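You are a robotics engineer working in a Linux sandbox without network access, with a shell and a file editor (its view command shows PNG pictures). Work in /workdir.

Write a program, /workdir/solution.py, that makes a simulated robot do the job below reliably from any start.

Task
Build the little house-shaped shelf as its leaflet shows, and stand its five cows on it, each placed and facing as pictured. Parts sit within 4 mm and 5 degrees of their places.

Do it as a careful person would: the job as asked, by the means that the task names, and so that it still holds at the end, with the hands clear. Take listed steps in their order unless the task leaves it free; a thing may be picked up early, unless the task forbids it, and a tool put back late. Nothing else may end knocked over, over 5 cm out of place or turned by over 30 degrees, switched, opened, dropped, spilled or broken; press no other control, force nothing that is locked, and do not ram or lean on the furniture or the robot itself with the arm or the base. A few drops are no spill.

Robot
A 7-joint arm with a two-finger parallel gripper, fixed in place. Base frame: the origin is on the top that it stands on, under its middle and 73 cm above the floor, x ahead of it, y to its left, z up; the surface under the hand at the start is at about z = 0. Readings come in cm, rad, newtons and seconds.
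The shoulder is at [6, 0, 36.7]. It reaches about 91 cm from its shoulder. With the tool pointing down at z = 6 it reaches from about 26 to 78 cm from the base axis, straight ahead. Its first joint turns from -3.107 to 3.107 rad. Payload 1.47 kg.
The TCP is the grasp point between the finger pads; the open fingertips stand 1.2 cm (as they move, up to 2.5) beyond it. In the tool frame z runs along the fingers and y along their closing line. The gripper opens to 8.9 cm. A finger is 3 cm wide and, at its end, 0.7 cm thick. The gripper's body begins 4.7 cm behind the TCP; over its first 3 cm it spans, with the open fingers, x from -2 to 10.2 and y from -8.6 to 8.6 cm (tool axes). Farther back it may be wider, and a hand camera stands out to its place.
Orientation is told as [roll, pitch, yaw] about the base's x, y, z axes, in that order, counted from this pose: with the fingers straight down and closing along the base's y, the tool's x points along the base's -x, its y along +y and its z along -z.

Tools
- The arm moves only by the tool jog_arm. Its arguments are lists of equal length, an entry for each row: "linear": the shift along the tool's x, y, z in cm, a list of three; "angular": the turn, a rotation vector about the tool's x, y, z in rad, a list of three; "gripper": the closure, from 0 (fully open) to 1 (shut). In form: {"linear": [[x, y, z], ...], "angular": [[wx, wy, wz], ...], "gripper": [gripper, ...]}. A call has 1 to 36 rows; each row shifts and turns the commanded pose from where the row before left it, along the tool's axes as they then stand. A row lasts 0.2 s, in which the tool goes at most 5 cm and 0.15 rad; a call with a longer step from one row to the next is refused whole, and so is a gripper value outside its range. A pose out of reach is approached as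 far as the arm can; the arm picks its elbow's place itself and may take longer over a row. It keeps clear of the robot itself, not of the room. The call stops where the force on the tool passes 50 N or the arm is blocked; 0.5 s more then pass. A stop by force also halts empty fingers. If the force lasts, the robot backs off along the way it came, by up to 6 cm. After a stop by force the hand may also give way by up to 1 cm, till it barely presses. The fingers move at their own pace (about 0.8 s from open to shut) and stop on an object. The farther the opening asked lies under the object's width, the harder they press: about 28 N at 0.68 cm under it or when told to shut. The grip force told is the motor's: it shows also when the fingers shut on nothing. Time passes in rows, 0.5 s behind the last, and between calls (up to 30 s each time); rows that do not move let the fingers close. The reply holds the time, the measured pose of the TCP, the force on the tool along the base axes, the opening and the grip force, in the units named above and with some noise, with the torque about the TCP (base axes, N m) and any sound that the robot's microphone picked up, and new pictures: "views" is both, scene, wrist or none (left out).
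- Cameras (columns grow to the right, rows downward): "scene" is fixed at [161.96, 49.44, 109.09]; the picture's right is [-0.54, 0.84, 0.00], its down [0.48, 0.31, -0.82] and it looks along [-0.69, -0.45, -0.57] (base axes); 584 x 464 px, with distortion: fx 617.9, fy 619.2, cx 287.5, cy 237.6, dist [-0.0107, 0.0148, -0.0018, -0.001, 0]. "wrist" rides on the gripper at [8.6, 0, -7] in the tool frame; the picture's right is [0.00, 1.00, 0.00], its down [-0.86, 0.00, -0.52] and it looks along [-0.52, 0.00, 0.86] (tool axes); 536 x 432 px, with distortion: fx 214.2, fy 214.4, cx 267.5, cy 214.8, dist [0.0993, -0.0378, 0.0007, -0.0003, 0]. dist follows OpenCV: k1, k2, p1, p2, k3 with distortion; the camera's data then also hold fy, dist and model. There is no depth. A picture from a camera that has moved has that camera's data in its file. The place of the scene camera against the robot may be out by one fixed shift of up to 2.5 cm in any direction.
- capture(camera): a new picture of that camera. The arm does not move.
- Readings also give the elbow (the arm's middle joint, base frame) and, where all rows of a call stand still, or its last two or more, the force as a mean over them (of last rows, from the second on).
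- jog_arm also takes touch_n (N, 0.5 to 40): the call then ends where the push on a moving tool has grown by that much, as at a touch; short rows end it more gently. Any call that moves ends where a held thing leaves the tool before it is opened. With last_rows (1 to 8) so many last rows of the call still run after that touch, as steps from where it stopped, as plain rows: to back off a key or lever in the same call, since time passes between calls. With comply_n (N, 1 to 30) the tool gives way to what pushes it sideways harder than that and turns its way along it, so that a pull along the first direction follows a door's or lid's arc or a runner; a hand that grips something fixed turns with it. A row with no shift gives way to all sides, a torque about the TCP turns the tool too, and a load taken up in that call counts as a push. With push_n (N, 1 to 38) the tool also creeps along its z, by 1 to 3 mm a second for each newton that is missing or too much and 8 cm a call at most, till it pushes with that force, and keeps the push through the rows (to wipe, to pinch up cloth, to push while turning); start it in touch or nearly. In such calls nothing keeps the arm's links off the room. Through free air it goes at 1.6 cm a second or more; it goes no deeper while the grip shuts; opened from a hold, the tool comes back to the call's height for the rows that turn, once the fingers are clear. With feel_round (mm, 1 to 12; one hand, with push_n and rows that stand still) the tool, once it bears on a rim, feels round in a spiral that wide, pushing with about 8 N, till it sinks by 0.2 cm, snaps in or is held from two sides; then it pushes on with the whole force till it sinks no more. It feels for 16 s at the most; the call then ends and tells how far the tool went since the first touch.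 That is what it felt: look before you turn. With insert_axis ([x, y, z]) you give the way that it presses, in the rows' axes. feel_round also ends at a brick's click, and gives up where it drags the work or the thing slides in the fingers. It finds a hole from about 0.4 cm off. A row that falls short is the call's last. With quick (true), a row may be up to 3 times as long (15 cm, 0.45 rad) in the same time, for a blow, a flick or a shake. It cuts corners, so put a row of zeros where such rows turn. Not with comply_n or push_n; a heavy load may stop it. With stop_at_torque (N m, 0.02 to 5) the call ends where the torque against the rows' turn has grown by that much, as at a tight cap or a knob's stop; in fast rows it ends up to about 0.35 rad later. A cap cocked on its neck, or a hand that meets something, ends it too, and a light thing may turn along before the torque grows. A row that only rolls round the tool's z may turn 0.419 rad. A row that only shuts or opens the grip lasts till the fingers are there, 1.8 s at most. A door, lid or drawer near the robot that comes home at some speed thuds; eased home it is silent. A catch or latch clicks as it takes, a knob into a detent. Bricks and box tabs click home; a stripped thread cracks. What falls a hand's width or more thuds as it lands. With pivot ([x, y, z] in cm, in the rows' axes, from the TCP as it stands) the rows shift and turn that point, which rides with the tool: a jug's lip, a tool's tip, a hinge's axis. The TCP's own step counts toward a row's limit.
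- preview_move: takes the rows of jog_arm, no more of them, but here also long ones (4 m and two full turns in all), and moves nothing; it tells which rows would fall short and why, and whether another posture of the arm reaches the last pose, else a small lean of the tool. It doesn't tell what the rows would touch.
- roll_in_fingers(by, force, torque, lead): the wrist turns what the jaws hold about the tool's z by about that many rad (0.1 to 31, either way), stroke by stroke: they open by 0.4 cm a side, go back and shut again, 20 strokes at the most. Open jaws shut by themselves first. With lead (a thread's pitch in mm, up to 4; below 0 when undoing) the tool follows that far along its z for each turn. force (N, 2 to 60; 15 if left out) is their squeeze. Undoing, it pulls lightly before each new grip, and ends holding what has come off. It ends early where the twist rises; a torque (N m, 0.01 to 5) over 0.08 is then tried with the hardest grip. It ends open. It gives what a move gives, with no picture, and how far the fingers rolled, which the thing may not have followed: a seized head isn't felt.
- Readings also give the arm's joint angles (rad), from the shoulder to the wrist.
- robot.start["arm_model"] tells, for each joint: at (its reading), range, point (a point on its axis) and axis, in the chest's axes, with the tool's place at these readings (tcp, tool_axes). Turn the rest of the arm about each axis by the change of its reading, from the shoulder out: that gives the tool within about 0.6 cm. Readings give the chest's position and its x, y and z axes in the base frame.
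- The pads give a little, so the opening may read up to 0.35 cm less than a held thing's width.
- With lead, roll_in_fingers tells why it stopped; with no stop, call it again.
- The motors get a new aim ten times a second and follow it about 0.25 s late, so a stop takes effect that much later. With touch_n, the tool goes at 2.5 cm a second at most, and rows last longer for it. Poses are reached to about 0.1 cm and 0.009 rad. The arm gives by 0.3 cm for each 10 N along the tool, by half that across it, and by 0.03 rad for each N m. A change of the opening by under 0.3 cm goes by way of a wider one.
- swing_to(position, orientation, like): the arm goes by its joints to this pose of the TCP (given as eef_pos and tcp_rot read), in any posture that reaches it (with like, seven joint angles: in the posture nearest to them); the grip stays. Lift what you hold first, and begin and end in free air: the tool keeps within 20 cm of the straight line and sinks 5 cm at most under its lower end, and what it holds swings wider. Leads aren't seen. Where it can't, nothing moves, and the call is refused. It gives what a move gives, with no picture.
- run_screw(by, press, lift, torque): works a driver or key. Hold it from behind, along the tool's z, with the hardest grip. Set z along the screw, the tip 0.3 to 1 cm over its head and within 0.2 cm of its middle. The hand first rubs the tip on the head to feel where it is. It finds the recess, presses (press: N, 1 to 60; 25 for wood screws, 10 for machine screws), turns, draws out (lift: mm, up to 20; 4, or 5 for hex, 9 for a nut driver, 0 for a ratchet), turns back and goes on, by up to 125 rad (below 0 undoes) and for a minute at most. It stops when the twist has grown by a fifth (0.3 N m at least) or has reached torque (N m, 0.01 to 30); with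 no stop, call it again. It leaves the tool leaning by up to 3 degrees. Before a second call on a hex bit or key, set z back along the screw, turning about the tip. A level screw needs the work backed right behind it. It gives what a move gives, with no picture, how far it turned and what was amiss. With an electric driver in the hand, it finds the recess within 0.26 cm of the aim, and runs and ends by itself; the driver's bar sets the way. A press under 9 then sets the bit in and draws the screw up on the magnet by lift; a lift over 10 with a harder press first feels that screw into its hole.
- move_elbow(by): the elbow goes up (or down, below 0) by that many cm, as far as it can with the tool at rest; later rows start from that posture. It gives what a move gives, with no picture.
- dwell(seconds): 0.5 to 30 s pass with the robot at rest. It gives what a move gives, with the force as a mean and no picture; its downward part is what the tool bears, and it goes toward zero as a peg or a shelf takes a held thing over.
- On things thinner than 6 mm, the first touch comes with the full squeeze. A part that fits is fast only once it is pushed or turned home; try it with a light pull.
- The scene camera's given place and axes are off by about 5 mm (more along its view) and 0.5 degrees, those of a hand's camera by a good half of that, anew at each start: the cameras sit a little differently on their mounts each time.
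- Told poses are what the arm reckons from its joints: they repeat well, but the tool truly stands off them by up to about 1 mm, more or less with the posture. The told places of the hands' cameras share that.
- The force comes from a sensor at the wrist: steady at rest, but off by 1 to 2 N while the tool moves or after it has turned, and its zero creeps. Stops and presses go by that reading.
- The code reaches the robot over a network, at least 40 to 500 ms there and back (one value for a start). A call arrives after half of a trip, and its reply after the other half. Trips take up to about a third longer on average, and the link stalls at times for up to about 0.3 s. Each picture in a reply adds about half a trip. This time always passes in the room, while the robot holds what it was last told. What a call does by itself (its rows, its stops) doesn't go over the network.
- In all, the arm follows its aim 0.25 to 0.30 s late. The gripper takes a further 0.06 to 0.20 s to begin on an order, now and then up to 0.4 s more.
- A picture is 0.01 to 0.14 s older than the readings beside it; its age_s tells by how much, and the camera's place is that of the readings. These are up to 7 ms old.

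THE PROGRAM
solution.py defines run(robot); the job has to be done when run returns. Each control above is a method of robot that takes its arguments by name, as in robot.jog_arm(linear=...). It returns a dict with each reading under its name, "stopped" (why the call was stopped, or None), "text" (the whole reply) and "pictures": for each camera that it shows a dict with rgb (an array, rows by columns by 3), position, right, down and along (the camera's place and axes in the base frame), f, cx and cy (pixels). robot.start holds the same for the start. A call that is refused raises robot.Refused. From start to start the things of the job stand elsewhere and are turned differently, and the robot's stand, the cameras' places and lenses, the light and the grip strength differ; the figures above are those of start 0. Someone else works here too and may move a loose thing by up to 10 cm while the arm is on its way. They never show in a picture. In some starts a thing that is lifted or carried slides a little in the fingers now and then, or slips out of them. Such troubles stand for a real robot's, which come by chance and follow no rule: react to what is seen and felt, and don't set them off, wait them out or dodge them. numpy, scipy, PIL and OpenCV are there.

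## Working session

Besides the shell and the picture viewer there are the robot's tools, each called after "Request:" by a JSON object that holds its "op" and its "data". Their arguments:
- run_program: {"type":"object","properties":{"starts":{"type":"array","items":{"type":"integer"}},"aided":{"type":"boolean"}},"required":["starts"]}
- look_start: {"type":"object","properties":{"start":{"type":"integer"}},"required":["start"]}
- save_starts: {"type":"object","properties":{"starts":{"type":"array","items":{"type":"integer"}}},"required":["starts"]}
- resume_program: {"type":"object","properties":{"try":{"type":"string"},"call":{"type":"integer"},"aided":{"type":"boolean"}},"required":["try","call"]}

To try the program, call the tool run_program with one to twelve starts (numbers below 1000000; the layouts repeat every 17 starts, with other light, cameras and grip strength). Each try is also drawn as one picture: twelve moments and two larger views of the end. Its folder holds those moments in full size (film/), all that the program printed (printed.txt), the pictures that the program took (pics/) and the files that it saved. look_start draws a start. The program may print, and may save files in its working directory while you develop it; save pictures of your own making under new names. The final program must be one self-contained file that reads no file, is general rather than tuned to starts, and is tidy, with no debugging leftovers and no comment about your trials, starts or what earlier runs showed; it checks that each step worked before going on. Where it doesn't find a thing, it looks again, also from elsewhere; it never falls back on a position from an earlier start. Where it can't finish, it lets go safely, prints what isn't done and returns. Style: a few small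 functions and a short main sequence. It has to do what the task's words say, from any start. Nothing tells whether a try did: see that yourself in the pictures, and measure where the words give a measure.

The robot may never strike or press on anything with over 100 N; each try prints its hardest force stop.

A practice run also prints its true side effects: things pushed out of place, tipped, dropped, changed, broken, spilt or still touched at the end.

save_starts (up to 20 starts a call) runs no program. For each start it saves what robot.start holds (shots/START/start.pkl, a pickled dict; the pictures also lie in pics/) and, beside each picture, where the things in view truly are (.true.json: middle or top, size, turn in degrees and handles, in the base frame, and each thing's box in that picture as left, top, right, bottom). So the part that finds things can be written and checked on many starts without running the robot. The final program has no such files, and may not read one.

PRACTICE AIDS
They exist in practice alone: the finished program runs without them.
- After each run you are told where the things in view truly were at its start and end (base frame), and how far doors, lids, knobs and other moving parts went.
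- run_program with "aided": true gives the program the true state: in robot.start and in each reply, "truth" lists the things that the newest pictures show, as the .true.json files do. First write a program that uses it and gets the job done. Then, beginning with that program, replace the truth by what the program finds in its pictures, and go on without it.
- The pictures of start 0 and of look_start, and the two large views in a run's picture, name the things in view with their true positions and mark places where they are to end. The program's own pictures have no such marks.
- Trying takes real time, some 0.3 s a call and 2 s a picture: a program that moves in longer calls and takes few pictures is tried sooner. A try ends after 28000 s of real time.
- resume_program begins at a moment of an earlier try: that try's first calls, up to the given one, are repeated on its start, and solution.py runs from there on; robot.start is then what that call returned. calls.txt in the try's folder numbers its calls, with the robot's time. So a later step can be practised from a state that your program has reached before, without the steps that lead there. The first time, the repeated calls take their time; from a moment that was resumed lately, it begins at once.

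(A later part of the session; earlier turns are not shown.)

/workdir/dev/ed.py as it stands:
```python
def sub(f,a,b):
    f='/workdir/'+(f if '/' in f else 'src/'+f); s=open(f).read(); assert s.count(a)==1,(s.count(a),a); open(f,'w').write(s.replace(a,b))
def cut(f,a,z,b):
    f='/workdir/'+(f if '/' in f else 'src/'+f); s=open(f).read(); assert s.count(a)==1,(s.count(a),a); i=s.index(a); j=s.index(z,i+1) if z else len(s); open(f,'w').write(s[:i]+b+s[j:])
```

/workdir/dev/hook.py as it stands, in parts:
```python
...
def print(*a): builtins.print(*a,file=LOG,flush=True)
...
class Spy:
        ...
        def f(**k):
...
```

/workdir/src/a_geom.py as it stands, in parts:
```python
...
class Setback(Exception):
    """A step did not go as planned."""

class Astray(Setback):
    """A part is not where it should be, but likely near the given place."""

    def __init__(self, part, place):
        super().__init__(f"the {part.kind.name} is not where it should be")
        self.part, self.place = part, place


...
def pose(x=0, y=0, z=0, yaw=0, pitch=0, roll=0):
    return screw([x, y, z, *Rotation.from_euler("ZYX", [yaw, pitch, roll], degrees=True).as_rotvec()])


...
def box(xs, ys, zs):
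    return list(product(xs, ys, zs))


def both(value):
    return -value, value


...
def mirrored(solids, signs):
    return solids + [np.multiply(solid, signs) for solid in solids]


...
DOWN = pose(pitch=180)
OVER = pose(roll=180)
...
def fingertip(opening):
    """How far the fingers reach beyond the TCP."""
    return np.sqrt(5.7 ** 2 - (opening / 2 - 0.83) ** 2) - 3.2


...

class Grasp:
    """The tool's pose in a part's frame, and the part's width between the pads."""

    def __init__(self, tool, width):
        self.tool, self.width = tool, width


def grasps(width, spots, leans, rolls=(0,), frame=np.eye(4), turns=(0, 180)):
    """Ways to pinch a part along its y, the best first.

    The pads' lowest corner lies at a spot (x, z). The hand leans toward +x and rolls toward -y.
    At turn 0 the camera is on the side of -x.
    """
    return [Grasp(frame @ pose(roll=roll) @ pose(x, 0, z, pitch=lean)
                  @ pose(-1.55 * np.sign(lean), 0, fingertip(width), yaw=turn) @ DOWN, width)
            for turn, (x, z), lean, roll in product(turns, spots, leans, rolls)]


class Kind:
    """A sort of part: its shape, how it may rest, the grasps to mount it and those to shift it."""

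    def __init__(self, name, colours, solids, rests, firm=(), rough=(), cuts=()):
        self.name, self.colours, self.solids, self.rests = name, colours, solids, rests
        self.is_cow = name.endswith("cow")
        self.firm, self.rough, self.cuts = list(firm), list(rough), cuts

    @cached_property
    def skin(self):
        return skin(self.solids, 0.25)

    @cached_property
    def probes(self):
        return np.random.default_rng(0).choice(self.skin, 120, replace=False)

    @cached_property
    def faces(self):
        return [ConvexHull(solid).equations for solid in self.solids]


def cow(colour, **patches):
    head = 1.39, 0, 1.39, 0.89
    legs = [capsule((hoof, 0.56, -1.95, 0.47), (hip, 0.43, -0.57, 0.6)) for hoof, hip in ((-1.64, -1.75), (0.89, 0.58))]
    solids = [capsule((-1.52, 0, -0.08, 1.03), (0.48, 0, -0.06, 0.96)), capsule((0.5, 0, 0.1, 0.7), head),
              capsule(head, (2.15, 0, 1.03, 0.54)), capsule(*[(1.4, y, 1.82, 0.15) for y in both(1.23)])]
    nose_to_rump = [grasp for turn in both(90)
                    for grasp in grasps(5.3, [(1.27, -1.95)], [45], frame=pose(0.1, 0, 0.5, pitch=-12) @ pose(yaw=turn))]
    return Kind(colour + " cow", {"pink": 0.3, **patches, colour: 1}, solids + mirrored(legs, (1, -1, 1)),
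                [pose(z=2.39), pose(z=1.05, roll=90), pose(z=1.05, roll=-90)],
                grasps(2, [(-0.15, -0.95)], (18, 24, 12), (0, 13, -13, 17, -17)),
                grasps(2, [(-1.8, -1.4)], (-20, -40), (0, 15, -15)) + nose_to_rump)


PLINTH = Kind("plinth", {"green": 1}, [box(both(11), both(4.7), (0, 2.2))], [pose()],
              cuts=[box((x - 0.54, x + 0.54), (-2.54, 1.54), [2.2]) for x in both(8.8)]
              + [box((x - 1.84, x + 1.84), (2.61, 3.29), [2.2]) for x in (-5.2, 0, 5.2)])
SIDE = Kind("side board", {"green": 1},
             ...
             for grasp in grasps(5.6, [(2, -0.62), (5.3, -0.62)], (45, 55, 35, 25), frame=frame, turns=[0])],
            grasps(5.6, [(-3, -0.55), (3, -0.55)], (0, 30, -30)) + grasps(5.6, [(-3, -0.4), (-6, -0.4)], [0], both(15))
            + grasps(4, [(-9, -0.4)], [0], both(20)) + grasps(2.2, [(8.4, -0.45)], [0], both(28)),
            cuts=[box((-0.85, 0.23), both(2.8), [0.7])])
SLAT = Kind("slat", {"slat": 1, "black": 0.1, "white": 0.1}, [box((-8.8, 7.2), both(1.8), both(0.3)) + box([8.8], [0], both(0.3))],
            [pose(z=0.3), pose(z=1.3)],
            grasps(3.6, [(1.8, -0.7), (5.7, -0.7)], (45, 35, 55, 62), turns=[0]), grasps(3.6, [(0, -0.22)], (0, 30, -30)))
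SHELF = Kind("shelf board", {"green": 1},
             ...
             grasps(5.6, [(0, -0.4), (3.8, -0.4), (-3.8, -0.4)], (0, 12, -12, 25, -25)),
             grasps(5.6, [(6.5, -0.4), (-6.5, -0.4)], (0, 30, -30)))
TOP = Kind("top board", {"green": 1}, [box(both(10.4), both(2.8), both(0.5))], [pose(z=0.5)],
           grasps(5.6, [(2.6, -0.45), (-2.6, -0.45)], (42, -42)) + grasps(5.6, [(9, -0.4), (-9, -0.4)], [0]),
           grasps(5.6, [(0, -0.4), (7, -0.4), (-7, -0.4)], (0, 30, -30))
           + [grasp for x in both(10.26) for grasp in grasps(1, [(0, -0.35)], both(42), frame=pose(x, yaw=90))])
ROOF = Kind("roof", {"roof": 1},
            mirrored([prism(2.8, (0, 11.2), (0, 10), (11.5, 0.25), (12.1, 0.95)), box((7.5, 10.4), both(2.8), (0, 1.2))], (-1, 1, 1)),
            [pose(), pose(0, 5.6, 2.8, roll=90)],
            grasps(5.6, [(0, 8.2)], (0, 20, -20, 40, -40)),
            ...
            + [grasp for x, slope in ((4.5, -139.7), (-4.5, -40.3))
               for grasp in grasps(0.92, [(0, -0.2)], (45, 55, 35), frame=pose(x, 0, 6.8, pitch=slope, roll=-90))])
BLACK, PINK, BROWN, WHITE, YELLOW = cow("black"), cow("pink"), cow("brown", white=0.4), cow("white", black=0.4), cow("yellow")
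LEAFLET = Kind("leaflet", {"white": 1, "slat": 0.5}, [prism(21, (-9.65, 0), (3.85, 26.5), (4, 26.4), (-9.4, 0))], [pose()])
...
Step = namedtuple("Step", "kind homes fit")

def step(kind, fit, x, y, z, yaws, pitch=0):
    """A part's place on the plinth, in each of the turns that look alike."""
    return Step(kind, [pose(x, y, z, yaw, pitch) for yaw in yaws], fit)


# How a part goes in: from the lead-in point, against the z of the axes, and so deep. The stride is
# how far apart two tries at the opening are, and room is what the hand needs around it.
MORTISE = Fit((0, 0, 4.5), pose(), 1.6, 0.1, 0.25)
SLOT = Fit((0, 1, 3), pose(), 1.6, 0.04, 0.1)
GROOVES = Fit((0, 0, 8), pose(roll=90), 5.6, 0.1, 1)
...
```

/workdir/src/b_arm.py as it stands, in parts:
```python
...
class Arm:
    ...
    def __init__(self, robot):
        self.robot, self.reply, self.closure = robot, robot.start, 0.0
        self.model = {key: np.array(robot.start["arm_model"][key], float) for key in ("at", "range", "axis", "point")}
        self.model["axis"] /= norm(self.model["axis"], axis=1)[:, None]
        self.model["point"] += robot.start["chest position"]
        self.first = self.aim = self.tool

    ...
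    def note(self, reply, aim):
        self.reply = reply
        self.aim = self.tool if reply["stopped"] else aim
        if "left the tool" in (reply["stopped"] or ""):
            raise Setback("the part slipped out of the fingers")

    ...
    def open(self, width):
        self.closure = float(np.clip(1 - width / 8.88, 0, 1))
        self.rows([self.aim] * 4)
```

```bash
cd /workdir && cat src/d_plan.py
```

```text
# ---------------------------------------------------------------- planning

PLAY_AT_PICKING, PLAY_AT_RELEASE = 1.2, 0.5
ROOMY, TIGHT = 1.2, 0.4

Move = namedtuple("Move", "part grasp home parking")


def room_in_house(bench, tool, width):
    """How far the opened hand, at this pose in the plinth's frame, stays from what is built so far."""
    house = np.vstack([PLINTH.skin] + [apply(member.home, member.kind.skin) for member in bench.house()])
    points = apply(inv(tool), house)
    faces = [ConvexHull(solid).equations for solid in hand_solids(width + PLAY_AT_RELEASE)]
    return min((face[:, :3] @ points.T + face[:, 3:]).max(axis=0).min() for face in faces)


def ways_to_mount(bench, step):
    """For each grasp with which the hand fits into the house as it now stands, the home to take the part to."""
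    ways = [(grasp, home) for grasp, home in product(step.kind.firm, step.homes)
            if room_in_house(bench, home @ grasp.tool, grasp.width) > step.fit.room]
    heights = bench.heights(1, [bench.plinth, *bench.house()])
    for shift in (pose(), pose(*step.fit.lead_in)):
        tools = [bench.plinth.place @ shift @ home @ grasp.tool for grasp, home in ways]
        ways = list(compress(ways, bench.can_reach(tools, 6, heights)))
    return dict(ways)


def takes(bench, grasp, places, heights):
    """At which of these places the hand can take a part, or put it down, with this grasp."""
    return bench.can_reach(np.reshape(places, (-1, 4, 4)) @ grasp.tool, grasp.width + PLAY_AT_PICKING, heights)


def parking_places(bench, part):
    """Free places on the battens and on the table where a part can be put down, the best first."""
    for (kind, place), yaw in product(bench.racks, (0, 180)):
        if kind is part.kind and not any(near(place, other.place, 5, 181) for other in bench.others(part)):
            yield place @ pose(yaw=yaw)
    taken = [part.points for part in bench.others(part)] + [apply(place, kind.skin) for kind, place in bench.racks]
    taken = cKDTree(np.vstack([bench.fixtures, *taken])[::3, :2])
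    spots = np.array([spot for spot in bench.bare.data[::7] if 26 < norm(spot) < 74])
    merit = np.minimum(taken.query(spots)[0], 12) - 0.05 * norm(spots - part.place[:2, 3], axis=1)
    rest = part.kind.rests[0] @ (OVER if part.place[2, 2] < -0.5 else pose())
    for spot, yaw in product(spots[np.argsort(-merit)[:60]], range(0, 360, 20)):
        place = pose(*spot, 0, yaw) @ rest
        points = apply(place, part.kind.skin[::20])[:, :2]
        if bench.bare.query(points)[0].max() < 1.5 and taken.query(points, distance_upper_bound=3)[0].min() > 2.2:
            yield place


def parking_move(bench, part, options, places):
    """A move that takes the part, with one of the grasps, to the first of the places that the hand gets to; or None."""
    for margin in (ROOMY, TIGHT):
        heights = bench.heights(margin, [part])
        for grasp in options:
            for place in compress(places, takes(bench, grasp, places, heights)):
                return Move(part, grasp, None, place)
    return None


def approaches(bench, part):
    """For each grasp that only loose parts could hinder: the grasp, whether it is tight, and the parts in its way."""
    loose = [other for other in bench.loose() if other is not part and near(part.place, other.place, 35, 181)]
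    maps = [height_map(other.points, TIGHT) for other in loose]
    fixed, roomy = bench.heights(TIGHT, bench.loose()), bench.heights(ROOMY, [part])
    for grasp in part.kind.firm + part.kind.rough:
        tools, hand = [part.place @ grasp.tool], hand_skin(grasp.width + PLAY_AT_PICKING)
        if takes(bench, grasp, part.place, fixed)[0]:
            yield grasp, not above(roomy, tools, hand)[0], [other for other, heights in zip(loose, maps) if not above(heights, tools, hand)[0]]


def clear_away(bench, part, hand):
    """A move that takes a part out of the way of the hand, given as points; or None."""
    hand = cKDTree(hand[hand[:, 2] < part.points[:, 2].max() + 2, :2])
    free = sorted((way for way in approaches(bench, part) if not way[2]), key=lambda way: way[1])
    places = [place for place in parking_places(bench, part) if hand.query(apply(place, part.kind.skin[::50])[:, :2])[0].min() > 4]
    return parking_move(bench, part, [grasp for grasp, _, _ in free], places)


def plan(bench, step, failed):
    """The next move toward a step: the part goes home, or to where it is easier to take, or one in its way is put aside."""
    ways = ways_to_mount(bench, step)

    @cache
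    def handy_places(part):
        places, heights = list(parking_places(bench, part)), bench.heights(ROOMY, [part])
        good = [takes(bench, grasp, places, heights) for grasp in ways if grasp not in failed]
        return list(compress(places, np.any(good, axis=0))) if good else []

    options = [(len(blockers) + 0.9 * (grasp not in ways) + 0.4 * tight + 0.5 * failed.count(grasp), part, grasp, blockers)
               for part in bench.loose() if part.kind is step.kind for grasp, tight, blockers in approaches(bench, part)]
    for _, part, grasp, blockers in sorted(options, key=lambda option: (option[0], (step.kind.firm + step.kind.rough).index(option[2]))):
        move = Move(part, grasp, ways[grasp], None) if grasp in ways else parking_move(bench, part, [grasp], handy_places(part))
        if move and blockers:
            move = clear_away(bench, blockers[0], apply(part.place @ grasp.tool, hand_skin(grasp.width)))
        if move:
            return move
    raise Setback(f"the hand cannot get at the {step.kind.name}")
```

```bash
cd /workdir && cat src/e_skill.py; cat dev/hook.py; cat mk.sh
```

```text
# ---------------------------------------------------------------- handling

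SLIPS = [pose(x, 0, z, pitch=pitch) for x, z in ((0, 0), (0.6, 0.6), (-0.6, 0.6)) for pitch in range(-20, 21, 5)]


def pick(bench, part, grasp):
    """Goes to the part, makes sure that it is still there, and lifts it."""
    arm, planned = bench.arm, part.place
    hover = pose(z=part.points[:, 2].max() + 1.5 - apply(planned @ grasp.tool, hand_skin(grasp.width))[:, 2].min())
    bench.travel(hover @ planned @ grasp.tool, grasp.width + PLAY_AT_PICKING)
    view = bench.view()
    bench.notice_changes(view)
    if not bench.find(part, [view], planned[:3, 3], 12):
        raise Astray(part, planned)
    if not near(planned, part.place, 1, 10):
        raise Astray(part, part.place)
    grip(bench, part, grasp, hover)
    arm.go(up(3, arm.aim), 0.6)


def grip(bench, part, grasp, hover):
    """Comes in from the side of the shift hover and shuts the fingers on the part."""
    arm, tool = bench.arm, part.place @ grasp.tool
    arm.go(hover @ tool)
    if arm.line(tool, 0.4, touch_n=6) and not near(arm.tool, tool, 0.3, 2):
        raise Setback(f"the fingers met something beside the {part.kind.name}")
    arm.open(0)
    if abs(arm.opening - grasp.width) > 0.7:
        raise Setback(f"the {part.kind.name} is not properly between the fingers")
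    if not part.kind.is_cow:
        part.place = bench.check(part, bench.view(), part.place).place
    bench.held, bench.in_hand = part, inv(arm.tool) @ part.place


def measure_hold(bench, view):
    """Notes how the part now sits in the fingers. It pivots between the pads far more readily than it slides."""
    part, tool = bench.held, bench.arm.tool
    match = track(part.kind, tool @ bench.in_hand, bench.sights([view], part), (0.02, 0.01, 0.02, 0.004, 0.03, 0.004),
                  tool @ pose(z=1.7), SLIPS, (2, 2))
    if match.quality < SURE / 2:
        raise Setback(f"the {part.kind.name} has shifted too far in the fingers")
    bench.in_hand = inv(tool) @ match.place


def let_go(bench, grasp, away):
    """Opens the fingers a little and takes them off the part by the given shift."""
    arm, part = bench.arm, bench.held
    part.place, bench.held = arm.tool @ bench.in_hand, None
    arm.open(grasp.width + PLAY_AT_RELEASE)
    arm.go(away @ arm.aim, 0.5)


def park(bench, grasp, place):
    """Puts the held part down."""
    arm, part = bench.arm, bench.held
    bench.travel(up(4, place @ grasp.tool))
    arm.line(place @ grasp.tool, 0.25, touch_n=5)
    let_go(bench, grasp, pose(z=4))
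    part.place = place
    if not bench.find(part, [bench.view()], place[:3, 3], 8):
        raise Astray(part, place)


class Fitting:
    """Takes the held part to its home on the plinth."""

    def __init__(self, bench, fit, grasp, home):
        self.bench, self.arm, self.part = bench, bench.arm, bench.held
        self.fit, self.grasp, self.home = fit, grasp, home
        lead = apply(inv(fit.axes) @ home, self.part.kind.skin)[:, 2]
        self.tip = np.r_[self.part.kind.skin[lead < lead.min() + 0.05].mean(axis=0), 1]

    @property
    def axes(self):
        """The fit's axes, at the place where the part's tip is to end."""
        return self.bench.plinth.place @ pose(*(self.home @ self.tip)[:3]) @ self.fit.axes

    @property
    def position(self):
        """Where the part's tip is in those axes."""
        return (inv(self.axes) @ self.arm.tool @ self.bench.in_hand @ self.tip)[:3]

    def shift(self, way):
        return pose(*self.axes[:3, :3] @ way)

    def tool_for(self, position):
        return self.shift(position) @ self.bench.plinth.place @ self.home @ inv(self.bench.in_hand)

    def look(self):
        view = self.bench.view()
        if not self.part.kind.is_cow:
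            measure_hold(self.bench, view)
        self.bench.follow_plinth(view)
        if room_in_house(self.bench, self.home @ inv(self.bench.in_hand), self.grasp.width) < self.fit.room - 0.25:
            raise Setback(f"as the {self.part.kind.name} now sits in the fingers, the hand does not fit into the house")

    def carry(self):
        self.bench.travel_over(self.tool_for(self.fit.lead_in))
        self.look()
        goal = self.tool_for(self.fit.lead_in)
        self.arm.go(up(max(0, self.arm.aim[2, 3] - goal[2, 3]), goal))
        self.arm.go(goal)
        self.arm.go(self.tool_for((0, 0, self.fit.depth + 1)), touch_n=10)
        self.look()

    def steer(self, position):
        """Brings the tip to a position, making up for what the arm falls short."""
        self.arm.go(self.tool_for(position), 0.3)
        for _ in range(3):
            if norm((position - self.position)[:2]) > 0.025:
                self.arm.go(self.shift(0.6 * (position - self.position)) @ self.arm.aim)

    def push(self, height, pace):
        """Goes straight in, down to that height or a touch."""
        self.arm.line(self.shift((0, 0, height - self.position[2])) @ self.arm.aim, pace, touch_n=4)

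    def engage(self):
        """Tries spot after spot till the part goes in. Dragging it over the rim would take the plinth along."""
        depth, felt = self.fit.depth, None
        for n in range(30):
            self.steer(apply(pose(yaw=137.5 * n), [(self.fit.stride * max(0, n - 1) ** 0.5, 0, depth + 0.25)])[0])
            before = self.bench.plinth.place
            self.push(depth - min(depth / 2, 1.2), 0.06)
            height = self.position[2]
            if self.fit is GROOVES:
                self.bench.follow_plinth(self.bench.view())
            if height < depth - 0.45 and near(before, self.bench.plinth.place, 0.3, 2):
                return
            self.arm.go(self.shift((0, 0, depth + 0.5 - self.position[2])) @ self.arm.aim, 0.3)
            self.look()
        raise Setback(f"the {self.part.kind.name} does not go in")

    def seat(self):
        """Takes the part the rest of the way and lets go. The shelf is pushed with a loose grip so that it cannot bind."""
        if self.fit is GROOVES:
            self.push(min(2.2, self.position[2]), 0.15)
            self.arm.open(self.grasp.width + PLAY_AT_RELEASE)
            self.bench.follow_plinth(self.bench.view())
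            self.bench.in_hand = inv(self.arm.tool) @ self.shift((0, 0, PLAY_AT_RELEASE / 2)) @ self.arm.tool @ self.bench.in_hand
        self.push(0 if self.fit is GROOVES else -0.1, 0.1)
        if self.position[2] > 0.5:
            raise Setback(f"the {self.part.kind.name} is stuck short of its place")
        let_go(self.bench, self.grasp, self.away)

    @property
    def away(self):
        return self.shift(SLOT.lead_in) if self.fit is SLOT else pose(z=4)

    def run(self):
        """Fits the part, looks at how it sits, and takes it again to set it right if need be."""
        bench, part = self.bench, self.part
        self.carry()
        if self.fit.depth:
            self.engage()
        for patience in (0.25, 0.3, 0.4):
            self.seat()
            if bench.sits(part, self.home, bench.look_down_on(self.home) if part.kind.is_cow else bench.view(), patience):
                return
            if part.kind.is_cow:
                bench.travel(self.away @ part.place @ self.grasp.tool)
            grip(bench, part, self.grasp, self.away)
            self.steer((0, 0, 0.3))
        raise Setback(f"the {part.kind.name} does not sit right")


# ---------------------------------------------------------------- the job

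def recover(bench, move, trouble):
    """Gets the hand free after a setback, and finds out where things now are."""
    arm, part, middle = bench.arm, move.part, bench.arm.tool
    if bench.held and abs(arm.opening - move.grasp.width) < 0.7:
        arm.go(up(4, arm.aim), 0.5)
        park(bench, move.grasp, part.place)
    else:
        bench.held = None
        arm.open(move.grasp.width + PLAY_AT_PICKING)
        bench.seek(part, (trouble.place if isinstance(trouble, Astray) else middle)[:3, 3])


def run(robot):
    bench = Bench(robot)
    survey(bench)
    for step in STEPS:
        failed = []
        for _ in range(8):
            move = plan(bench, step, failed)
            try:
                pick(bench, move.part, move.grasp)
                if move.parking is None:
                    Fitting(bench, step.fit, move.grasp, move.home).run()
                    break
                park(bench, move.grasp, move.parking)
            except Setback as trouble:
                print("SETBACK", trouble)
                failed += [move.grasp] * (not isinstance(trouble, Astray))
                recover(bench, move, trouble)
        else:
            return


# ================= dev hook
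import builtins, pickle, traceback, time
LOG=open('log.txt','w'); np.set_printoptions(suppress=True,linewidth=200)
def print(*a): builtins.print(*a,file=LOG,flush=True)
def fm(v,n=2): return '('+' '.join('%.*f'%(n,x) for x in v)+')'
def show(A,B): return fm((A-B)[:3,3])+fm(np.degrees(Rotation.from_matrix((A@inv(B))[:3,:3]).as_rotvec()),1)
class Spy:
    def __init__(s,r): s.r=r; s.start=r.start; s.Refused=r.Refused; s.n=0; s.b=None; s.said={}
    def __getattr__(s,name):
        def f(**k):
            r=getattr(s.r,name)(**k); s.n+=1; b=s.b
            if 'eef_pos' in r:
                F=np.array(r['wrist_force'])@(b.plinth.place[:3,:3] if b.plinth.place is not None else np.eye(3))
                print('    #%d'%s.n,name[:3],len(k.get('linear',())),' '.join(f'{a[:5]}={v}' for a,v in k.items() if a not in('linear','angular','gripper','position','orientation','like','insert_axis')),'t%.0f'%r['clock'],fm(r['eef_pos']),'F'+fm(F,1),'w',r['width'],r['grasp_force'],'q'+fm(r['joint angles'],1),(r['stopped'] or '').split(': the force on the tool changed')[0],[l for l in r['text'].split('\n') if l[:5] not in('clock','eef_p','tcp_r','wrist','mean ','momen','width','grasp','joint','elbow','chest','stopp','')] or '')
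            if r.get('pictures'):
                pickle.dump((r,[(p.place,p.home) for p in b.parts],b.mount,b.parts.index(b.held) if b.held else None,b.in_hand,[(p.kind.name) for p in b.parts]),open('r%03d.pkl'%s.n,'wb'))
                tr=r.get('truth') or []; P=[t for t in tr if t['name']=='green plinth']
                for t in tr if P and b.plinth.place is not None else []:
                    c=(np.array(t['centre'])-P[0]['centre'])@b.plinth.place[:3,:3]+(0,0,1.1)
                    if abs(c[0])<11 and abs(c[1])<5:
                        m=(fm(c,1) if t is not P[0] else fm(t['centre'],1),(t['yaw']-P[0]['yaw']+45)%90-45,t['tilt']); key=(t['name'],round(c[0]/4))
                        if s.said.get(key)!=m: print('      TRUE',t['name'],*m); s.said[key]=m
            return r
        return f
def wrap(o,name,after):
    f=o[name] if isinstance(o,dict) else getattr(o,name)
    def g(*a,**k):
        r=f(*a,**k); after(r,*a,**k); return r
    o.__setitem__(name,g) if isinstance(o,dict) else setattr(o,name,g)
wrap(Bench,'__init__',lambda r,b,robot:setattr(robot,'b',b))
wrap(globals(),'survey',lambda r,b:print('SURVEY',b.mount.round(4),[(p.kind.name[:5],fm(p.place[:3,3],1)) for p in b.parts]))
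wrap(Bench,'check',lambda m,b,p,v,place,*a,**k:(a or k or m.quality<.45<m.in_view or p is b.cur) and print('  check#%d'%b.arm.robot.n,p.kind.name[:6],'q%.2f v%.2f c%.2f'%m[1:],show(inv(b.plinth.place)@m.place,inv(b.plinth.place)@place)))
wrap(globals(),'search',lambda m,k,*a:print('  search',k.name,'q%.2f v%.2f c%.2f'%m[1:],m.place is not None and show(m.place,pose())))
wrap(globals(),'plan',lambda m,b,s,f:(setattr(b,'cur',m.part),print('PLAN#%d'%b.arm.robot.n,s.kind.name,':',b.parts.index(m.part),'g%d'%(m.part.kind.firm+m.part.kind.rough).index(m.grasp),'home' if m.parking is None else 'park'+fm(m.parking[:3,3],0))))
wrap(Fitting,'push',lambda r,f,h,pace:print('  push#%d to %.2f at'%(f.arm.robot.n,h),fm(f.position,3),'TOUCH'*bool(f.arm.reply['stopped'])))
Bench.cur=None
_run=run
def run(robot):
    try: _run(Spy(robot))
    except Exception: print(traceback.format_exc()); builtins.print(traceback.format_exc()[-300:])
cd /workdir; cat src/*.py dev/hook.py "$@" > solution.py; python -c "import ast;ast.parse(open('solution.py').read())"
```

View /workdir/start0/pics/000_scene.png

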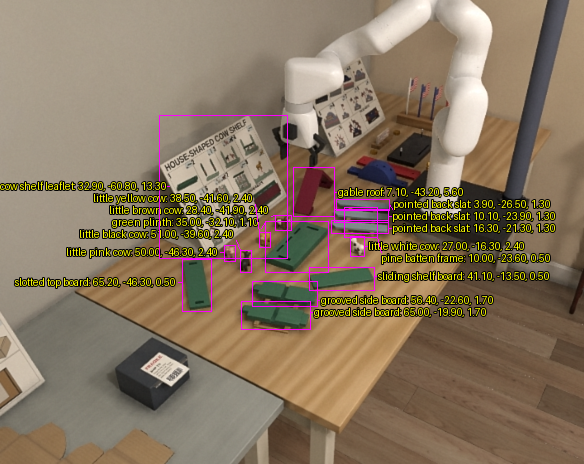

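```bash
cd /workdir && ls dev runs && cat dev/tp.sh dev/ed.py dev/lg.sh dev/ov.py dev/tv.py; cat dev/e6.py; ls runs/013_start8 | head -20
```

```text
dev:
base.py
c0.npy
col.py
col2.py
col3.py
cowfit.py
cowfit2.py
e1.py
e2.py
e3.py
e4.py
e5.py
e6.py
ed.py
edg.py
hook.py
kin.py
lab.py
lay.py
layouts.pkl
leaf.py
leaf2.py
leaf3.py
lg.sh
maps.py
meas.py
meas2.py
ov.py
p.py
t1.py
t2.py
tf.py
th.py
tight.py
tp.py
tp.sh
tv.py
vis.py
zoom.py

runs:
002_start7
003_start7
004_start5
006_start0
007_start1
007_start4
007_start7
008_start12
008_start13
008_start15
008_start2
008_start3
008_start5
008_start6
008_start9
009_start1
009_start13
009_start3
010_start11
011_start11
011_start13
011_start2
011_start6
012_start0
012_start1
012_start13
012_start2
012_start3
012_start6
013_start10
013_start14
013_start2
013_start3
013_start7
013_start8
014_start0
014_start1
014_start3
014_start7
export OMP_NUM_THREADS=1; (python dev/tp.py 0 2 4 6 8 10 12 14 16 > /tmp/o0 2>&1 & python dev/tp.py 1 3 5 7 9 11 13 15 > /tmp/o1 2>&1; wait); cat /tmp/o0 /tmp/o1 | sort -n -s
def sub(f,a,b):
    f='/workdir/'+(f if '/' in f else 'src/'+f); s=open(f).read(); assert s.count(a)==1,(s.count(a),a); open(f,'w').write(s.replace(a,b))
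def cut(f,a,z,b):
    f='/workdir/'+(f if '/' in f else 'src/'+f); s=open(f).read(); assert s.count(a)==1,(s.count(a),a); i=s.index(a); j=s.index(z,i+1) if z else len(s); open(f,'w').write(s[:i]+b+s[j:])
# usage: lg.sh dir [from] [to]  short log
grep -v -e '^miss' -e '^  search' $1/log.txt | awk '!/^    #/ || /stopped|\[/' | sed -e 's/the force on the tool changed[^[]*/TOUCH/' -e 's/q([^)]*)//' -e 's/grooved side board/side/;s/pointed back slat/slat/;s/little //;s/sliding shelf board/shelf/;s/^ *//' | cut -c1-170 | sed -n "${2:-1},${3:-999}p"
# usage: ov.py out.png dir:n dir:n ...   overlay of the believed outlines
import sys,pickle,glob
exec(''.join(open(f).read() for f in sorted(glob.glob('src/[a-d]_*.py'))))
def state(d,n):
    r,pl,mount,held,inh,names=pickle.load(open(f'{d}/r{int(n):03d}.pkl','rb'))[:6]
    class R: start=pickle.load(open('shots/0/start.pkl','rb'))
    b=Bench(R); b.mount[:]=mount
    if 'eef_pos' in r: b.arm.reply=r; b.arm.aim=b.arm.tool
    for p,(pl_,h) in zip(b.parts,pl): p.place,p.home=pl_,h
    if held is not None: b.held,b.in_hand=b.parts[held],inh
    return b,r
def draw(b,r,S=1.5,lines=True):
    cam='wrist' if 'wrist' in r['pictures'] else 'scene'
    v=View(r['pictures'][cam],b.mount*(cam=='wrist')); im=cv2.resize(r['pictures'][cam]['rgb'][...,::-1],None,fx=S,fy=S,interpolation=cv2.INTER_CUBIC)
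    im=np.uint8(255*(im/255)**.75)
    for p in b.parts if lines else []:
        if p.place is None or p.kind is LEAFLET: continue
        pl=b.arm.tool@b.in_hand if p is b.held else p.place
        try: pts,_=v.outline(p.kind.solids,pl)
        except Exception: continue
        for u in (v.project(apply(pl,pts))+.5)*S-.5:
            if abs(u).max()<3000: cv2.circle(im,tuple(np.int32(np.round(u))),1,(0,0,255) if p is b.held else (0,255,255),-1)
    return im
if __name__=='__main__':
    ims=[]
    for a in sys.argv[2:]:
        d,ns=a.split(':')
        for n in ns.split(','):
            b,r=state('runs/'+d.replace('s','_start'),n.strip('-')); im=draw(b,r,1.2,'-' not in n)[:450]; cv2.putText(im,d+':'+n,(5,20),0,.6,(255,255,255),2); ims.append(im)
    ims=[cv2.resize(i,(643,450)) for i in ims]; c=2 if len(ims)<5 else 3
    while len(ims)%c: ims.append(ims[0]*0)
    cv2.imwrite(sys.argv[1],np.vstack([np.hstack(ims[i:i+c]) for i in range(0,len(ims),c)]))
# offline survey test on saved pictures
import sys,time; A=sys.argv[1:]; __name__='x'
exec(open('dev/ov.py').read())
LAY=pickle.load(open('dev/layouts.pkl','rb'))
def err(k,T,tr):
    key={'plinth':'green pl'}.get(k.name,k.name)
    t=min([t for t in tr if key in t['name']],key=lambda t:norm(t['centre'][:2]-T[:2,3]),default=tr[0])
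    y=np.degrees(np.arctan2(T[1,0],T[0,0]))-t['yaw']-{'side board':180,'slat':90,'leaflet':90}.get(k.name,0); m=180 if k in(SHELF,TOP,ROOF) else 360
    return norm(t['centre'][:2]-T[:2,3]),(y+m/2)%m-m/2,T[2,2],T[2,3]
for d in A:
    ns=[f[-7:-4] for f in sorted(glob.glob(d+'/r[0-9]*.pkl'))][:8 if d[5:8]>'008' else 4]; b,_=state(d,ns[0]) if d[5:8]>'008' else state('runs/011_start6',sorted(glob.glob('runs/011_start6/r[0-9]*.pkl'))[0][-7:-4])
    b.arm.rows=lambda *a,**k:None; V=[]; tr=LAY[int(d.split('start')[1])%17]; t0=time.time(); o=[]
    for n in ns:
        r=pickle.load(open(f'{d}/r{n}.pkl','rb')); b.arm.reply=r if isinstance(r,dict) else r[0]; V.append(b.view())
    mid=np.array([t for t in tr if 'green pl' in t['name']][0]['centre'])
    for p in [b.leaflet,b.plinth]+b.parts[2:]:
        S=b.sights(V[:4] if p in b.parts[:2] else V,p); m=search(p.kind,S,mid,50)
        if p is b.plinth:
            S=b.sights(V,p); m=refine(PLINTH,m.place,S,calibrate=True); ms=[refine(PLINTH,m.place@pose(yaw=y),S) for y in (0,180)]; m=best(ms); o.append('cuts %.2f %.2f'%(ms[0].cuts,ms[1].cuts))
        p.place=m.place; e=err(p.kind,m.place,tr)
        if m.quality<.7 or e[0]>.6 or abs(e[1])>5 or e[2]<.9 or (p.kind in(SIDE,SLAT) and e[3]<1): o.append('%s q%.2f v%.2f e%.1f %.0f up%.0f z%.1f'%(p.kind.name[:5],*m[1:3],*e))
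    print(d[5:],round(time.time()-t0),' | '.join(o),flush=True)
def _run(robot):
    b=Bench(robot); arm=b.arm
    tr=robot.start['truth']; cows=[t for t in tr if t['name'].endswith('cow')]
    L=[t for t in tr if 'green pl' in t['name']][0]; b.plinth.place=pose(*L['centre'][:2],0,L['yaw'])
    c=min(cows,key=lambda t:norm(t['centre'])); name=c['name']
    def T():
        b.view(); t=[t for t in arm.reply['truth'] if t['name']==name]; return t[0] if t else None
    p0=np.array(c['centre'])
    for i in range(14):
        g=grasps(2,[(-0.4 if i else 0.6,-2.0)],[0])[0 if np.cos(np.radians(c['yaw']-outward(c['centre'])))<0 else 1]
        tool=pose(*c['centre'][:2],2.39,c['yaw'])@g.tool
        b.travel(up(7,tool),4); arm.line(tool,.5,touch_n=6); arm.open(0); w=arm.reply['width']
        if i==0: print('EARS',w); arm.open(4); arm.go(up(7,tool)); c=T(); continue
        try:
            arm.go(up(3,tool),.6); arm.go(up(12,tool),2.5); arm.go(pose(yaw=25)@up(12,tool),2.5); arm.go(up(8,tool),2.5)
            t=T(); print('LIFT',i,w,arm.reply['width'],fm(np.array(t['centre'])-c['centre']-(0,0,8),1),t['yaw']-c['yaw'],t['tilt'])
            arm.go(up(3,tool)); arm.line(tool,.4,touch_n=4)
        except Setback as e: print('SLIP',i,fm(arm.tool[:3,3]-tool[:3,3],1))
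        arm.open(4); arm.go(up(7,arm.aim)); c=T(); print('AT',c)
        if c is None or c['tilt']>10:
            cows=[t for t in cows if t['name']!=name]; c=min(cows,key=lambda t:norm(t['centre'])); name=c['name']; arm.go(up(10,arm.aim))
calls.txt
film
film.png
log.txt
pics
printed.txt
r004.pkl
r006.pkl
r008.pkl
r010.pkl
r014.pkl
r017.pkl
r021.pkl
r023.pkl
r028.pkl
r032.pkl
r037.pkl
r041.pkl
r050.pkl
r057.pkl
```

```bash
cd /workdir && grep -h -A3 SLIP runs/014_*/log.txt | grep -e SLIP -e '^AT' | cut -c1-200; grep -h '^AT' runs/014_*/log.txt | grep -v "'tilt': 0" | cut -c1-220; cat dev/tp.py; cat dev/tf.py
```

```text
SLIP 3 (-0.1 0.0 11.9)
SLIP 2 (0.0 -0.0 8.0)
SLIP 12 (0.0 -0.0 11.9)
AT {'name': 'little white cow', 'centre': [35.9, -10.3, 1.9], 'size': [5.3, 2.9, 4.8], 'yaw': 173.0, 'tilt': 96, 'foot_top_z': [0.2, 3.7]}
AT {'name': 'little brown cow', 'centre': [27.9, -24.3, 1.5], 'size': [5.3, 2.9, 4.8], 'yaw': -152.0, 'tilt': 126, 'foot_top_z': [-2.0, 5.0]}
AT {'name': 'little yellow cow', 'centre': [24.8, 12.5, 1.2], 'size': [5.3, 2.9, 4.8], 'yaw': -122.0, 'tilt': 89, 'foot_top_z': [-0.5, 3.0]}
import sys,pickle,glob,time
exec(''.join(open(f).read() for f in sorted(glob.glob('src/[a-d]_*.py'))))
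LAY=pickle.load(open('dev/layouts.pkl','rb'))
def world(n):
    class R: start=pickle.load(open(f'shots/{n}/start.pkl','rb'))
    b=Bench(R); tr=list(LAY[n])
    for p in b.parts:
        k=p.kind; key={'plinth':'green pl'}.get(k.name,k.name); ts=[t for t in tr if key in t['name']]
        if not ts: p.place=pose(b.plinth.place[0,3],b.plinth.place[1,3]-{5:34,10:33,15:30}[n],0,-90); continue
        t=ts[0]; tr.remove(t)
        p.place=pose(*t['centre'][:2],0,t['yaw']+{'side board':180,'slat':90,'leaflet':90}.get(k.name,0))@k.rests[k in(SIDE,SLAT)]
    b.fixtures=np.vstack([b.fixtures,apply(b.leaflet.place,skin(WALL,.5))]); b.racks=[(p.kind,p.place) for p in b.parts if p.kind in(SIDE,SLAT)]; v=View(R.start['pictures']['scene'],b.mount); v.label[:]=0; b.bare=cKDTree(bare_table(b,[v]))
    return b
if __name__=='__main__':
  for n in map(int,sys.argv[1:]):
    b=world(n); o=[]; t0=time.time()
    for s in STEPS:
        p=min([p for p in b.parts if p.kind is s.kind and p.home is None],key=lambda p:abs(norm(p.place[:2,3])-50)); w=s.kind.name[:3]
        try:
            for i in range(4):
                p,g,h,park=plan(b,s,[]); w+=':'+p.kind.name[:3]*(p.kind is not s.kind)+'%d'%(p.kind.firm+p.kind.rough).index(g)
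                if park is None: w+='b'*(h is not s.homes[0]); break
                w+='P'; p.place=park
        except Setback as e:
            p=[p for p in b.loose() if p.kind is s.kind][0]; H=b.heights(.4,[p]); G=p.kind.firm+p.kind.rough; K=b.arm.solve([p.place@g.tool for g in G])[1]
            w+=':FAIL%s'%[s.kind.firm.index(g) for g in ways_to_mount(b,s)]
        if p.kind is not s.kind: p=[p for p in b.loose() if p.kind is s.kind][0]
        p.home=s.homes[0]; p.place=b.plinth.place@p.home; o.append(w)
    print(n,round(time.time()-t0),' '.join(o),flush=True)
# tf.py dir:n,n,n:part ...  free search test
import sys,time; A=sys.argv[1:]; __name__='x'
exec(open('dev/ov.py').read()); ims=[]
for a in A:
    d,ns,i=a.split(':'); d='runs/'+d.replace('s','_start'); V=[]
    for n in ns.split(','):
        b,r=state(d,n); b.arm.rows=lambda *a,**k:None; V.append(b.view())
        if len(V)==1: mid=apply(b.arm.tool,[(0,0,15)])[0]
    p=b.parts[int(i)]; S=b.sights(V,p); t0=time.time(); m=search_freely(p.kind,S,mid,22); t1=time.time(); m2=search(p.kind,S,mid,22)
    f=lambda m:'q%.2f v%.2f %s tilt %.0f yaw %.0f'%(m.quality,m.in_view,m.place[:3,3].round(1),np.degrees(np.arccos(m.place[2,2])),np.degrees(np.arctan2(m.place[1,0],m.place[0,0]))) if m.place is not None else None
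    print(a,'%.0fs'%(t1-t0),f(m),'| rest',f(m2),[(t['centre'],t['tilt'],t['yaw']) for t in r.get('truth',[]) if p.kind.name in t['name']])
    v=V[0]; pts,_=v.outline(p.kind.solids,m.place); u=v.project(apply(m.place,pts)); c=(u.min(0)+u.max(0))/2; s=250/np.ptp(u,axis=0).max()
    M=np.array([[s,0,175-s*c[0]],[0,s,175-s*c[1]]]); im=cv2.warpAffine(v.picture['rgb'][...,::-1].copy(),M,(350,350),flags=cv2.INTER_CUBIC)
    for q in u*s+M[:,2]: cv2.circle(im,tuple(np.int32(np.round(q))),1,(0,0,255),-1)
    ims.append(im)
cv2.imwrite('v/a.png',np.hstack(ims))
```

```bash
cd /workdir && cat > /tmp/st.py <<'E'
exec(open('src/a_geom.py').read())
from scipy.optimize import minimize
S=np.array([(-1.52,0,-.08,1.03),(.48,0,-.06,.96),(1.39,0,1.39,.89),(2.15,0,1.03,.54),(1.4,1.27,1.82,.17),(-1.64,.56,-1.95,.47),(.89,.56,-1.95,.47),(-1.75,.43,-.57,.6),(.58,.43,-.57,.6)])
S=np.vstack([S,S*[1,-1,1,1]])
P=np.random.default_rng(0).uniform(-3,3,(400000,3)); ins=np.any([(P@f[:,:3].T+f[:,3]).max(1)<0 for f in BLACK.faces],0); com=P[ins].mean(0); print(com,ins.mean()*216)
def h(a):
    d=a/norm(a); return ((S[:,:3]-com)@d+S[:,3]).max()
from collections import Counter
C=Counter()
for i in range(200):
    a=np.random.normal(size=3); a/=norm(a); a[1]=abs(a[1])
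    for k in range(3000):
        b=a+np.random.normal(0,.02 if k<2000 else .003,3); b/=norm(b)
        if h(b)<h(a): a=b
    C[(int(np.degrees(np.arctan2(-a[1],-a[2])).round()),int(np.degrees(np.arcsin(a[0])).round()),round((S[:,:3]@a+S[:,3]).max(),1))]+=1
print(C)
E
python /tmp/st.py
```

```text
[-0.12875991 -0.00039366 -0.13959328] 18.56844
Counter({(-84, 0, np.float64(1.2)): 96, (-163, -23, np.float64(1.6)): 37, (-89, -7, np.float64(1.2)): 33, (0, 66, np.float64(2.1)): 13, (0, 0, np.float64(2.4)): 12, (0, -76, np.float64(2.5)): 4, (163, -23, np.float64(1.6)): 4, (-86, -3, np.float64(1.2)): 1})
```

```bash
cd /workdir/dev && cat > p.py <<'E'
from ed import *
f='a_geom.py'
cut(f,'class Astray','\n\n\n# ----','''class Mishap(Setback):
    """A part slipped or was moved; the same plan may work the next time."""''')
cut(f,'class Grasp:','class Kind:','''class Grasp:
    """The tool's pose in a part's frame, the part's width between the pads, and how doubtful the hold is."""

    def __init__(self, tool, width, doubt):
        self.tool, self.width, self.doubt = tool, width, doubt


def grasps(width, spots, leans, rolls=(0,), frame=np.eye(4), turns=(0, 180), doubt=0):
    """Ways to pinch a part along the frame's y, the best first.

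    The pads' lowest corner lies at a spot (x, z). The hand leans toward +x and rolls toward -y.
    At turn 0 the camera is on the side of -x.
    """
    return [Grasp(frame @ pose(roll=roll) @ pose(x, 0, z, pitch=lean) @ pose(-1.55 * np.sign(lean), 0, fingertip(width), turn) @ DOWN,
                  width, doubt + abs(roll) / 50) for turn, (x, z), lean, roll in product(turns, spots, leans, rolls)]


def board_grasps(xs, end, width, thickness, faces=(np.eye(4),)):
    """Ways to shift a board, however it lies: across a face at these xs, from an end, or by a long edge."""
    spots, result = [(x, 0.1 - thickness / 2) for x in xs], []
    for face in faces:
        result += grasps(width, spots, (0, 30, -30, 55, -55), frame=face)
        result += grasps(width, [(x, -0.2 - width / 6) for x in xs], (0, 30, -30), both(18), face)
    for sign in (1, -1):
        result += grasps(width, [(0.9, -1.6), (-0.9, -1.6)], (15, -15), frame=pose(sign * end, pitch=sign * 90), doubt=0.3)
        result += grasps(thickness, [(x, -1.4) for x in xs], (0, 30, -30), frame=pose(0, sign * width / 2, roll=-sign * 90))
    return result


''')
sub(f,'self.firm, self.rough, self.cuts = list(firm), list(rough), cuts','self.firm, self.grasps, self.cuts = firm, [*firm, *rough], cuts')
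cut(f,'    nose_to_rump =','\n\nPLINTH =','''    nose_to_rump = [Grasp(pose(0.1, 0, 0.47, pitch=-13) @ pose(yaw=90, pitch=angle) @ pose(x, 0, fingertip(5.4) - 0.72, turn) @ DOWN, 5.4, 0.5)
                    for angle, x, turn in product(range(-180, 180, 5), both(0.85), (0, 180))]
    return Kind(colour + " cow", {"pink": 0.3, **patches, colour: 1}, solids + mirrored(legs, (1, -1, 1)),
                [pose(z=2.39)] + [pose(z=z, pitch=pitch, roll=sign * roll) for z, pitch, roll in ((1.2, -3, 86), (1.5, -17, 128)) for sign in (1, -1)],
                grasps(2, [(-0.6, -2)], [0]) + grasps(2, [(-0.4, -2)], (16, 20)) + grasps(2, [(-0.6, -1.35)], [27]),
                grasps(2, [(-1.8, -1.9)], (-20, -40)) + grasps(2, [(-1, -1.2)], [40], doubt=0.4)
                + grasps(2, [(-0.3, -1)], (22, 0), (13, -13, 22, -22), doubt=0.5) + nose_to_rump
                + [grasp for roll in both(90) for grasp in grasps(3.4, [(-1.4, -1)], (0, 30, -30), frame=pose(z=-0.72, roll=roll), doubt=0.5)])
''')
cut(f,'            grasps(5.6, [(-3, -0.55)','            cuts=[box((-0.85','''            board_grasps((-3, 2.5, -6, 5.5), 6.6, 5.6, 1.4, (pose(), OVER))
            + grasps(4, [(-9, -0.4)], [0], (0, 20, -20), doubt=0.3) + grasps(2.2, [(8.4, -0.45)], [0], (0, 28, -28), doubt=0.3),
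''')
sub(f,'turns=[0]), grasps(3.6, [(0, -0.22)], (0, 30, -30)))','turns=[0]), board_grasps((-0.5, 4, -4.5, -8), 8.5, 3.6, 0.6))')
sub(f,'grasps(5.6, [(6.5, -0.4), (-6.5, -0.4)], (0, 30, -30)))','board_grasps((0, 4, -4, 7, -7), 8.6, 5.6, 1))')
sub(f,'           grasps(5.6, [(0, -0.4), (7, -0.4), (-7, -0.4)], (0, 30, -30))\n','           board_grasps((0, 4, -4, 8, -8), 10.4, 5.6, 1)\n')
sub(f,'frame=pose(x, yaw=90))])','frame=pose(x, yaw=90), doubt=0.5)],\n           cuts=[box((x - 0.57, x + 0.57), both(1.16), [0.5]) for x in both(8.8)])')
sub(f,'[pose(), pose(0, 5.6, 2.8, roll=90)],','[pose(), pose(0, 5.6, 2.8, roll=90), pose(-4, 0, 8.55, pitch=139.7)],')
sub(f,'frame=pose(x, 0, 6.8, pitch=slope, roll=-90))])','''frame=pose(x, 0, 6.8, pitch=slope, roll=-90))]
            + [grasp for pitch in (60, -60, 100, -100) for grasp in grasps(5.6, [(0, -2.6)], (0, 20, -20), frame=pose(z=10.6, pitch=pitch), doubt=0.3)])''')
cut(f,'def step(','\n\n# How a part','''def step(kind, fit, x, y, z, yaws, pitch=0):
    """A part's place on the plinth, in each of the turns that look alike.

    Where the hand has too little room, a cow may be let go tilted on two hooves, and rights itself.
    """
    tilts = [pose(0, -0.56 * np.sign(roll), -1.92, roll=roll) @ pose(0, 0.56 * np.sign(roll), 1.92)
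             for roll in (0, 5, -5, 9, -9, 12, -12) if kind.is_cow or not roll]
    return Step(kind, [pose(x, y, z, yaw, pitch) @ tilt for yaw, tilt in product(yaws, tilts)], fit)
''')

f='b_arm.py'
sub(f,'self.robot, self.reply, self.closure = robot, robot.start, 0.0','self.robot, self.reply, self.closure, self.held_width = robot, robot.start, 0.0, None')
sub(f,'''        if "left the tool" in (reply["stopped"] or ""):
            raise Setback("the part slipped out of the fingers")''','''        if self.held_width and ("left the tool" in (reply["stopped"] or "") or abs(self.opening - self.held_width) > 0.5):
            self.held_width = None
            raise Mishap("the part slipped out of the fingers")''')
sub(f,'''        self.closure = float(np.clip(1 - width / 8.88, 0, 1))
''','''        self.closure, self.held_width = float(np.clip(1 - width / 8.88, 0, 1)), None
''')
E
python p.py; cd ..; grep -h -B1 -A2 "left the tool" runs/013_*/log.txt | cut -c1-230 | head -30
```

```text
    #102 jog 6  t203 (34.49 -39.33 7.15) F(-0.1 -0.4 -0.4) w 2.0 27.7 q(-1.2 0.5 0.4 2.4 0.8 -0.1 -0.2)  
    #103 jog 7  t205 (34.59 -39.49 19.48) F(-0.1 -0.1 1.1) w 0.0 21.9 q(-0.8 0.1 -0.1 2.5 0.5 0.2 0.2) stopped in row 7: the held thing left the tool; the commanded pose is now the measured one 
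SETBACK the part slipped out of the fingers
    #104 jog 4  t207 (34.48 -39.26 19.17) F(-0.0 -0.2 -0.1) w 3.2 0.1 q(-0.8 0.1 -0.1 2.5 0.5 0.2 0.2)  
--
    #124 jog 4  t252 (37.15 -3.59 4.24) F(-0.4 -0.1 0.9) w 2.04 20.9 q(-0.5 0.4 0.2 2.6 0.5 0.5 3.0)  
    #125 jog 5  t254 (37.07 -3.61 7.17) F(-0.2 -0.1 -0.3) w 0.0 16.1 q(-0.5 0.3 0.2 2.6 0.4 0.6 3.0) stopped in row 5: the held thing left the tool; the commanded pose is now the measured one 
SETBACK the part slipped out of the fingers
    #126 jog 4  t256 (37.06 -3.61 7.16) F(-0.0 -0.1 -0.1) w 3.19 0.1 q(-0.5 0.3 0.2 2.6 0.4 0.6 3.0)  
--
    #200 jog 5  t390 (71.26 -44.71 7.16) F(-0.4 0.1 -0.4) w 2.04 21.0 q(-0.6 1.4 0.1 0.7 0.0 0.7 -1.2)  
    #201 jog 7  t392 (71.44 -44.84 21.89) F(-0.6 0.6 2.3) w 0.0 17.2 q(-0.6 1.1 0.1 0.8 0.0 0.9 -1.2) stopped in row 7: the held thing left the tool; the commanded pose is now the measured one 
SETBACK the part slipped out of the fingers
    #202 jog 4  t394 (71.30 -44.67 21.46) F(0.0 0.2 0.1) w 3.19 0.0 q(-0.6 1.1 0.0 0.8 0.0 0.9 -1.2)  
--
    #37 jog 6  t93 (28.13 -13.33 6.73) F(0.1 -0.4 -0.7) w 5.6 20.7 q(-0.0 0.5 -0.3 2.3 -0.0 1.1 2.9)  
    #38 jog 4  t95 (28.19 -13.37 15.76) F(-0.0 -0.0 -0.1) w 0.0 17.0 q(0.0 0.3 -0.4 2.3 -0.1 1.3 2.9) stopped in row 4: the held thing left the tool; the commanded pose is now the measured one 
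SETBACK the part slipped out of the fingers
    #39 jog 4  t98 (28.19 -13.36 15.74) F(0.0 -0.1 0.0) w 6.84 0.0 q(0.0 0.3 -0.4 2.3 -0.1 1.3 2.9)  
--
    #115 jog 8  t233 (39.38 -32.59 25.20) F(0.0 0.0 0.0) w 0.0 16.1 q(-0.6 0.0 -0.1 2.3 -0.5 0.8 2.3)  ['heard: thud']
    #116 swi 0  t234 (39.42 -32.68 25.24) F(-0.1 -0.0 -0.2) w 0.0 16.5 q(-0.6 0.0 -0.1 2.3 -0.5 0.8 2.3) the held thing left the tool; the commanded pose is now the measured one 
SETBACK the part slipped out of the fingers
    #117 jog 4  t236 (39.44 -32.68 25.23) F(-0.0 0.1 -0.1) w 3.2 0.0 q(-0.6 0.0 -0.1 2.3 -0.5 0.8 2.3)  
```

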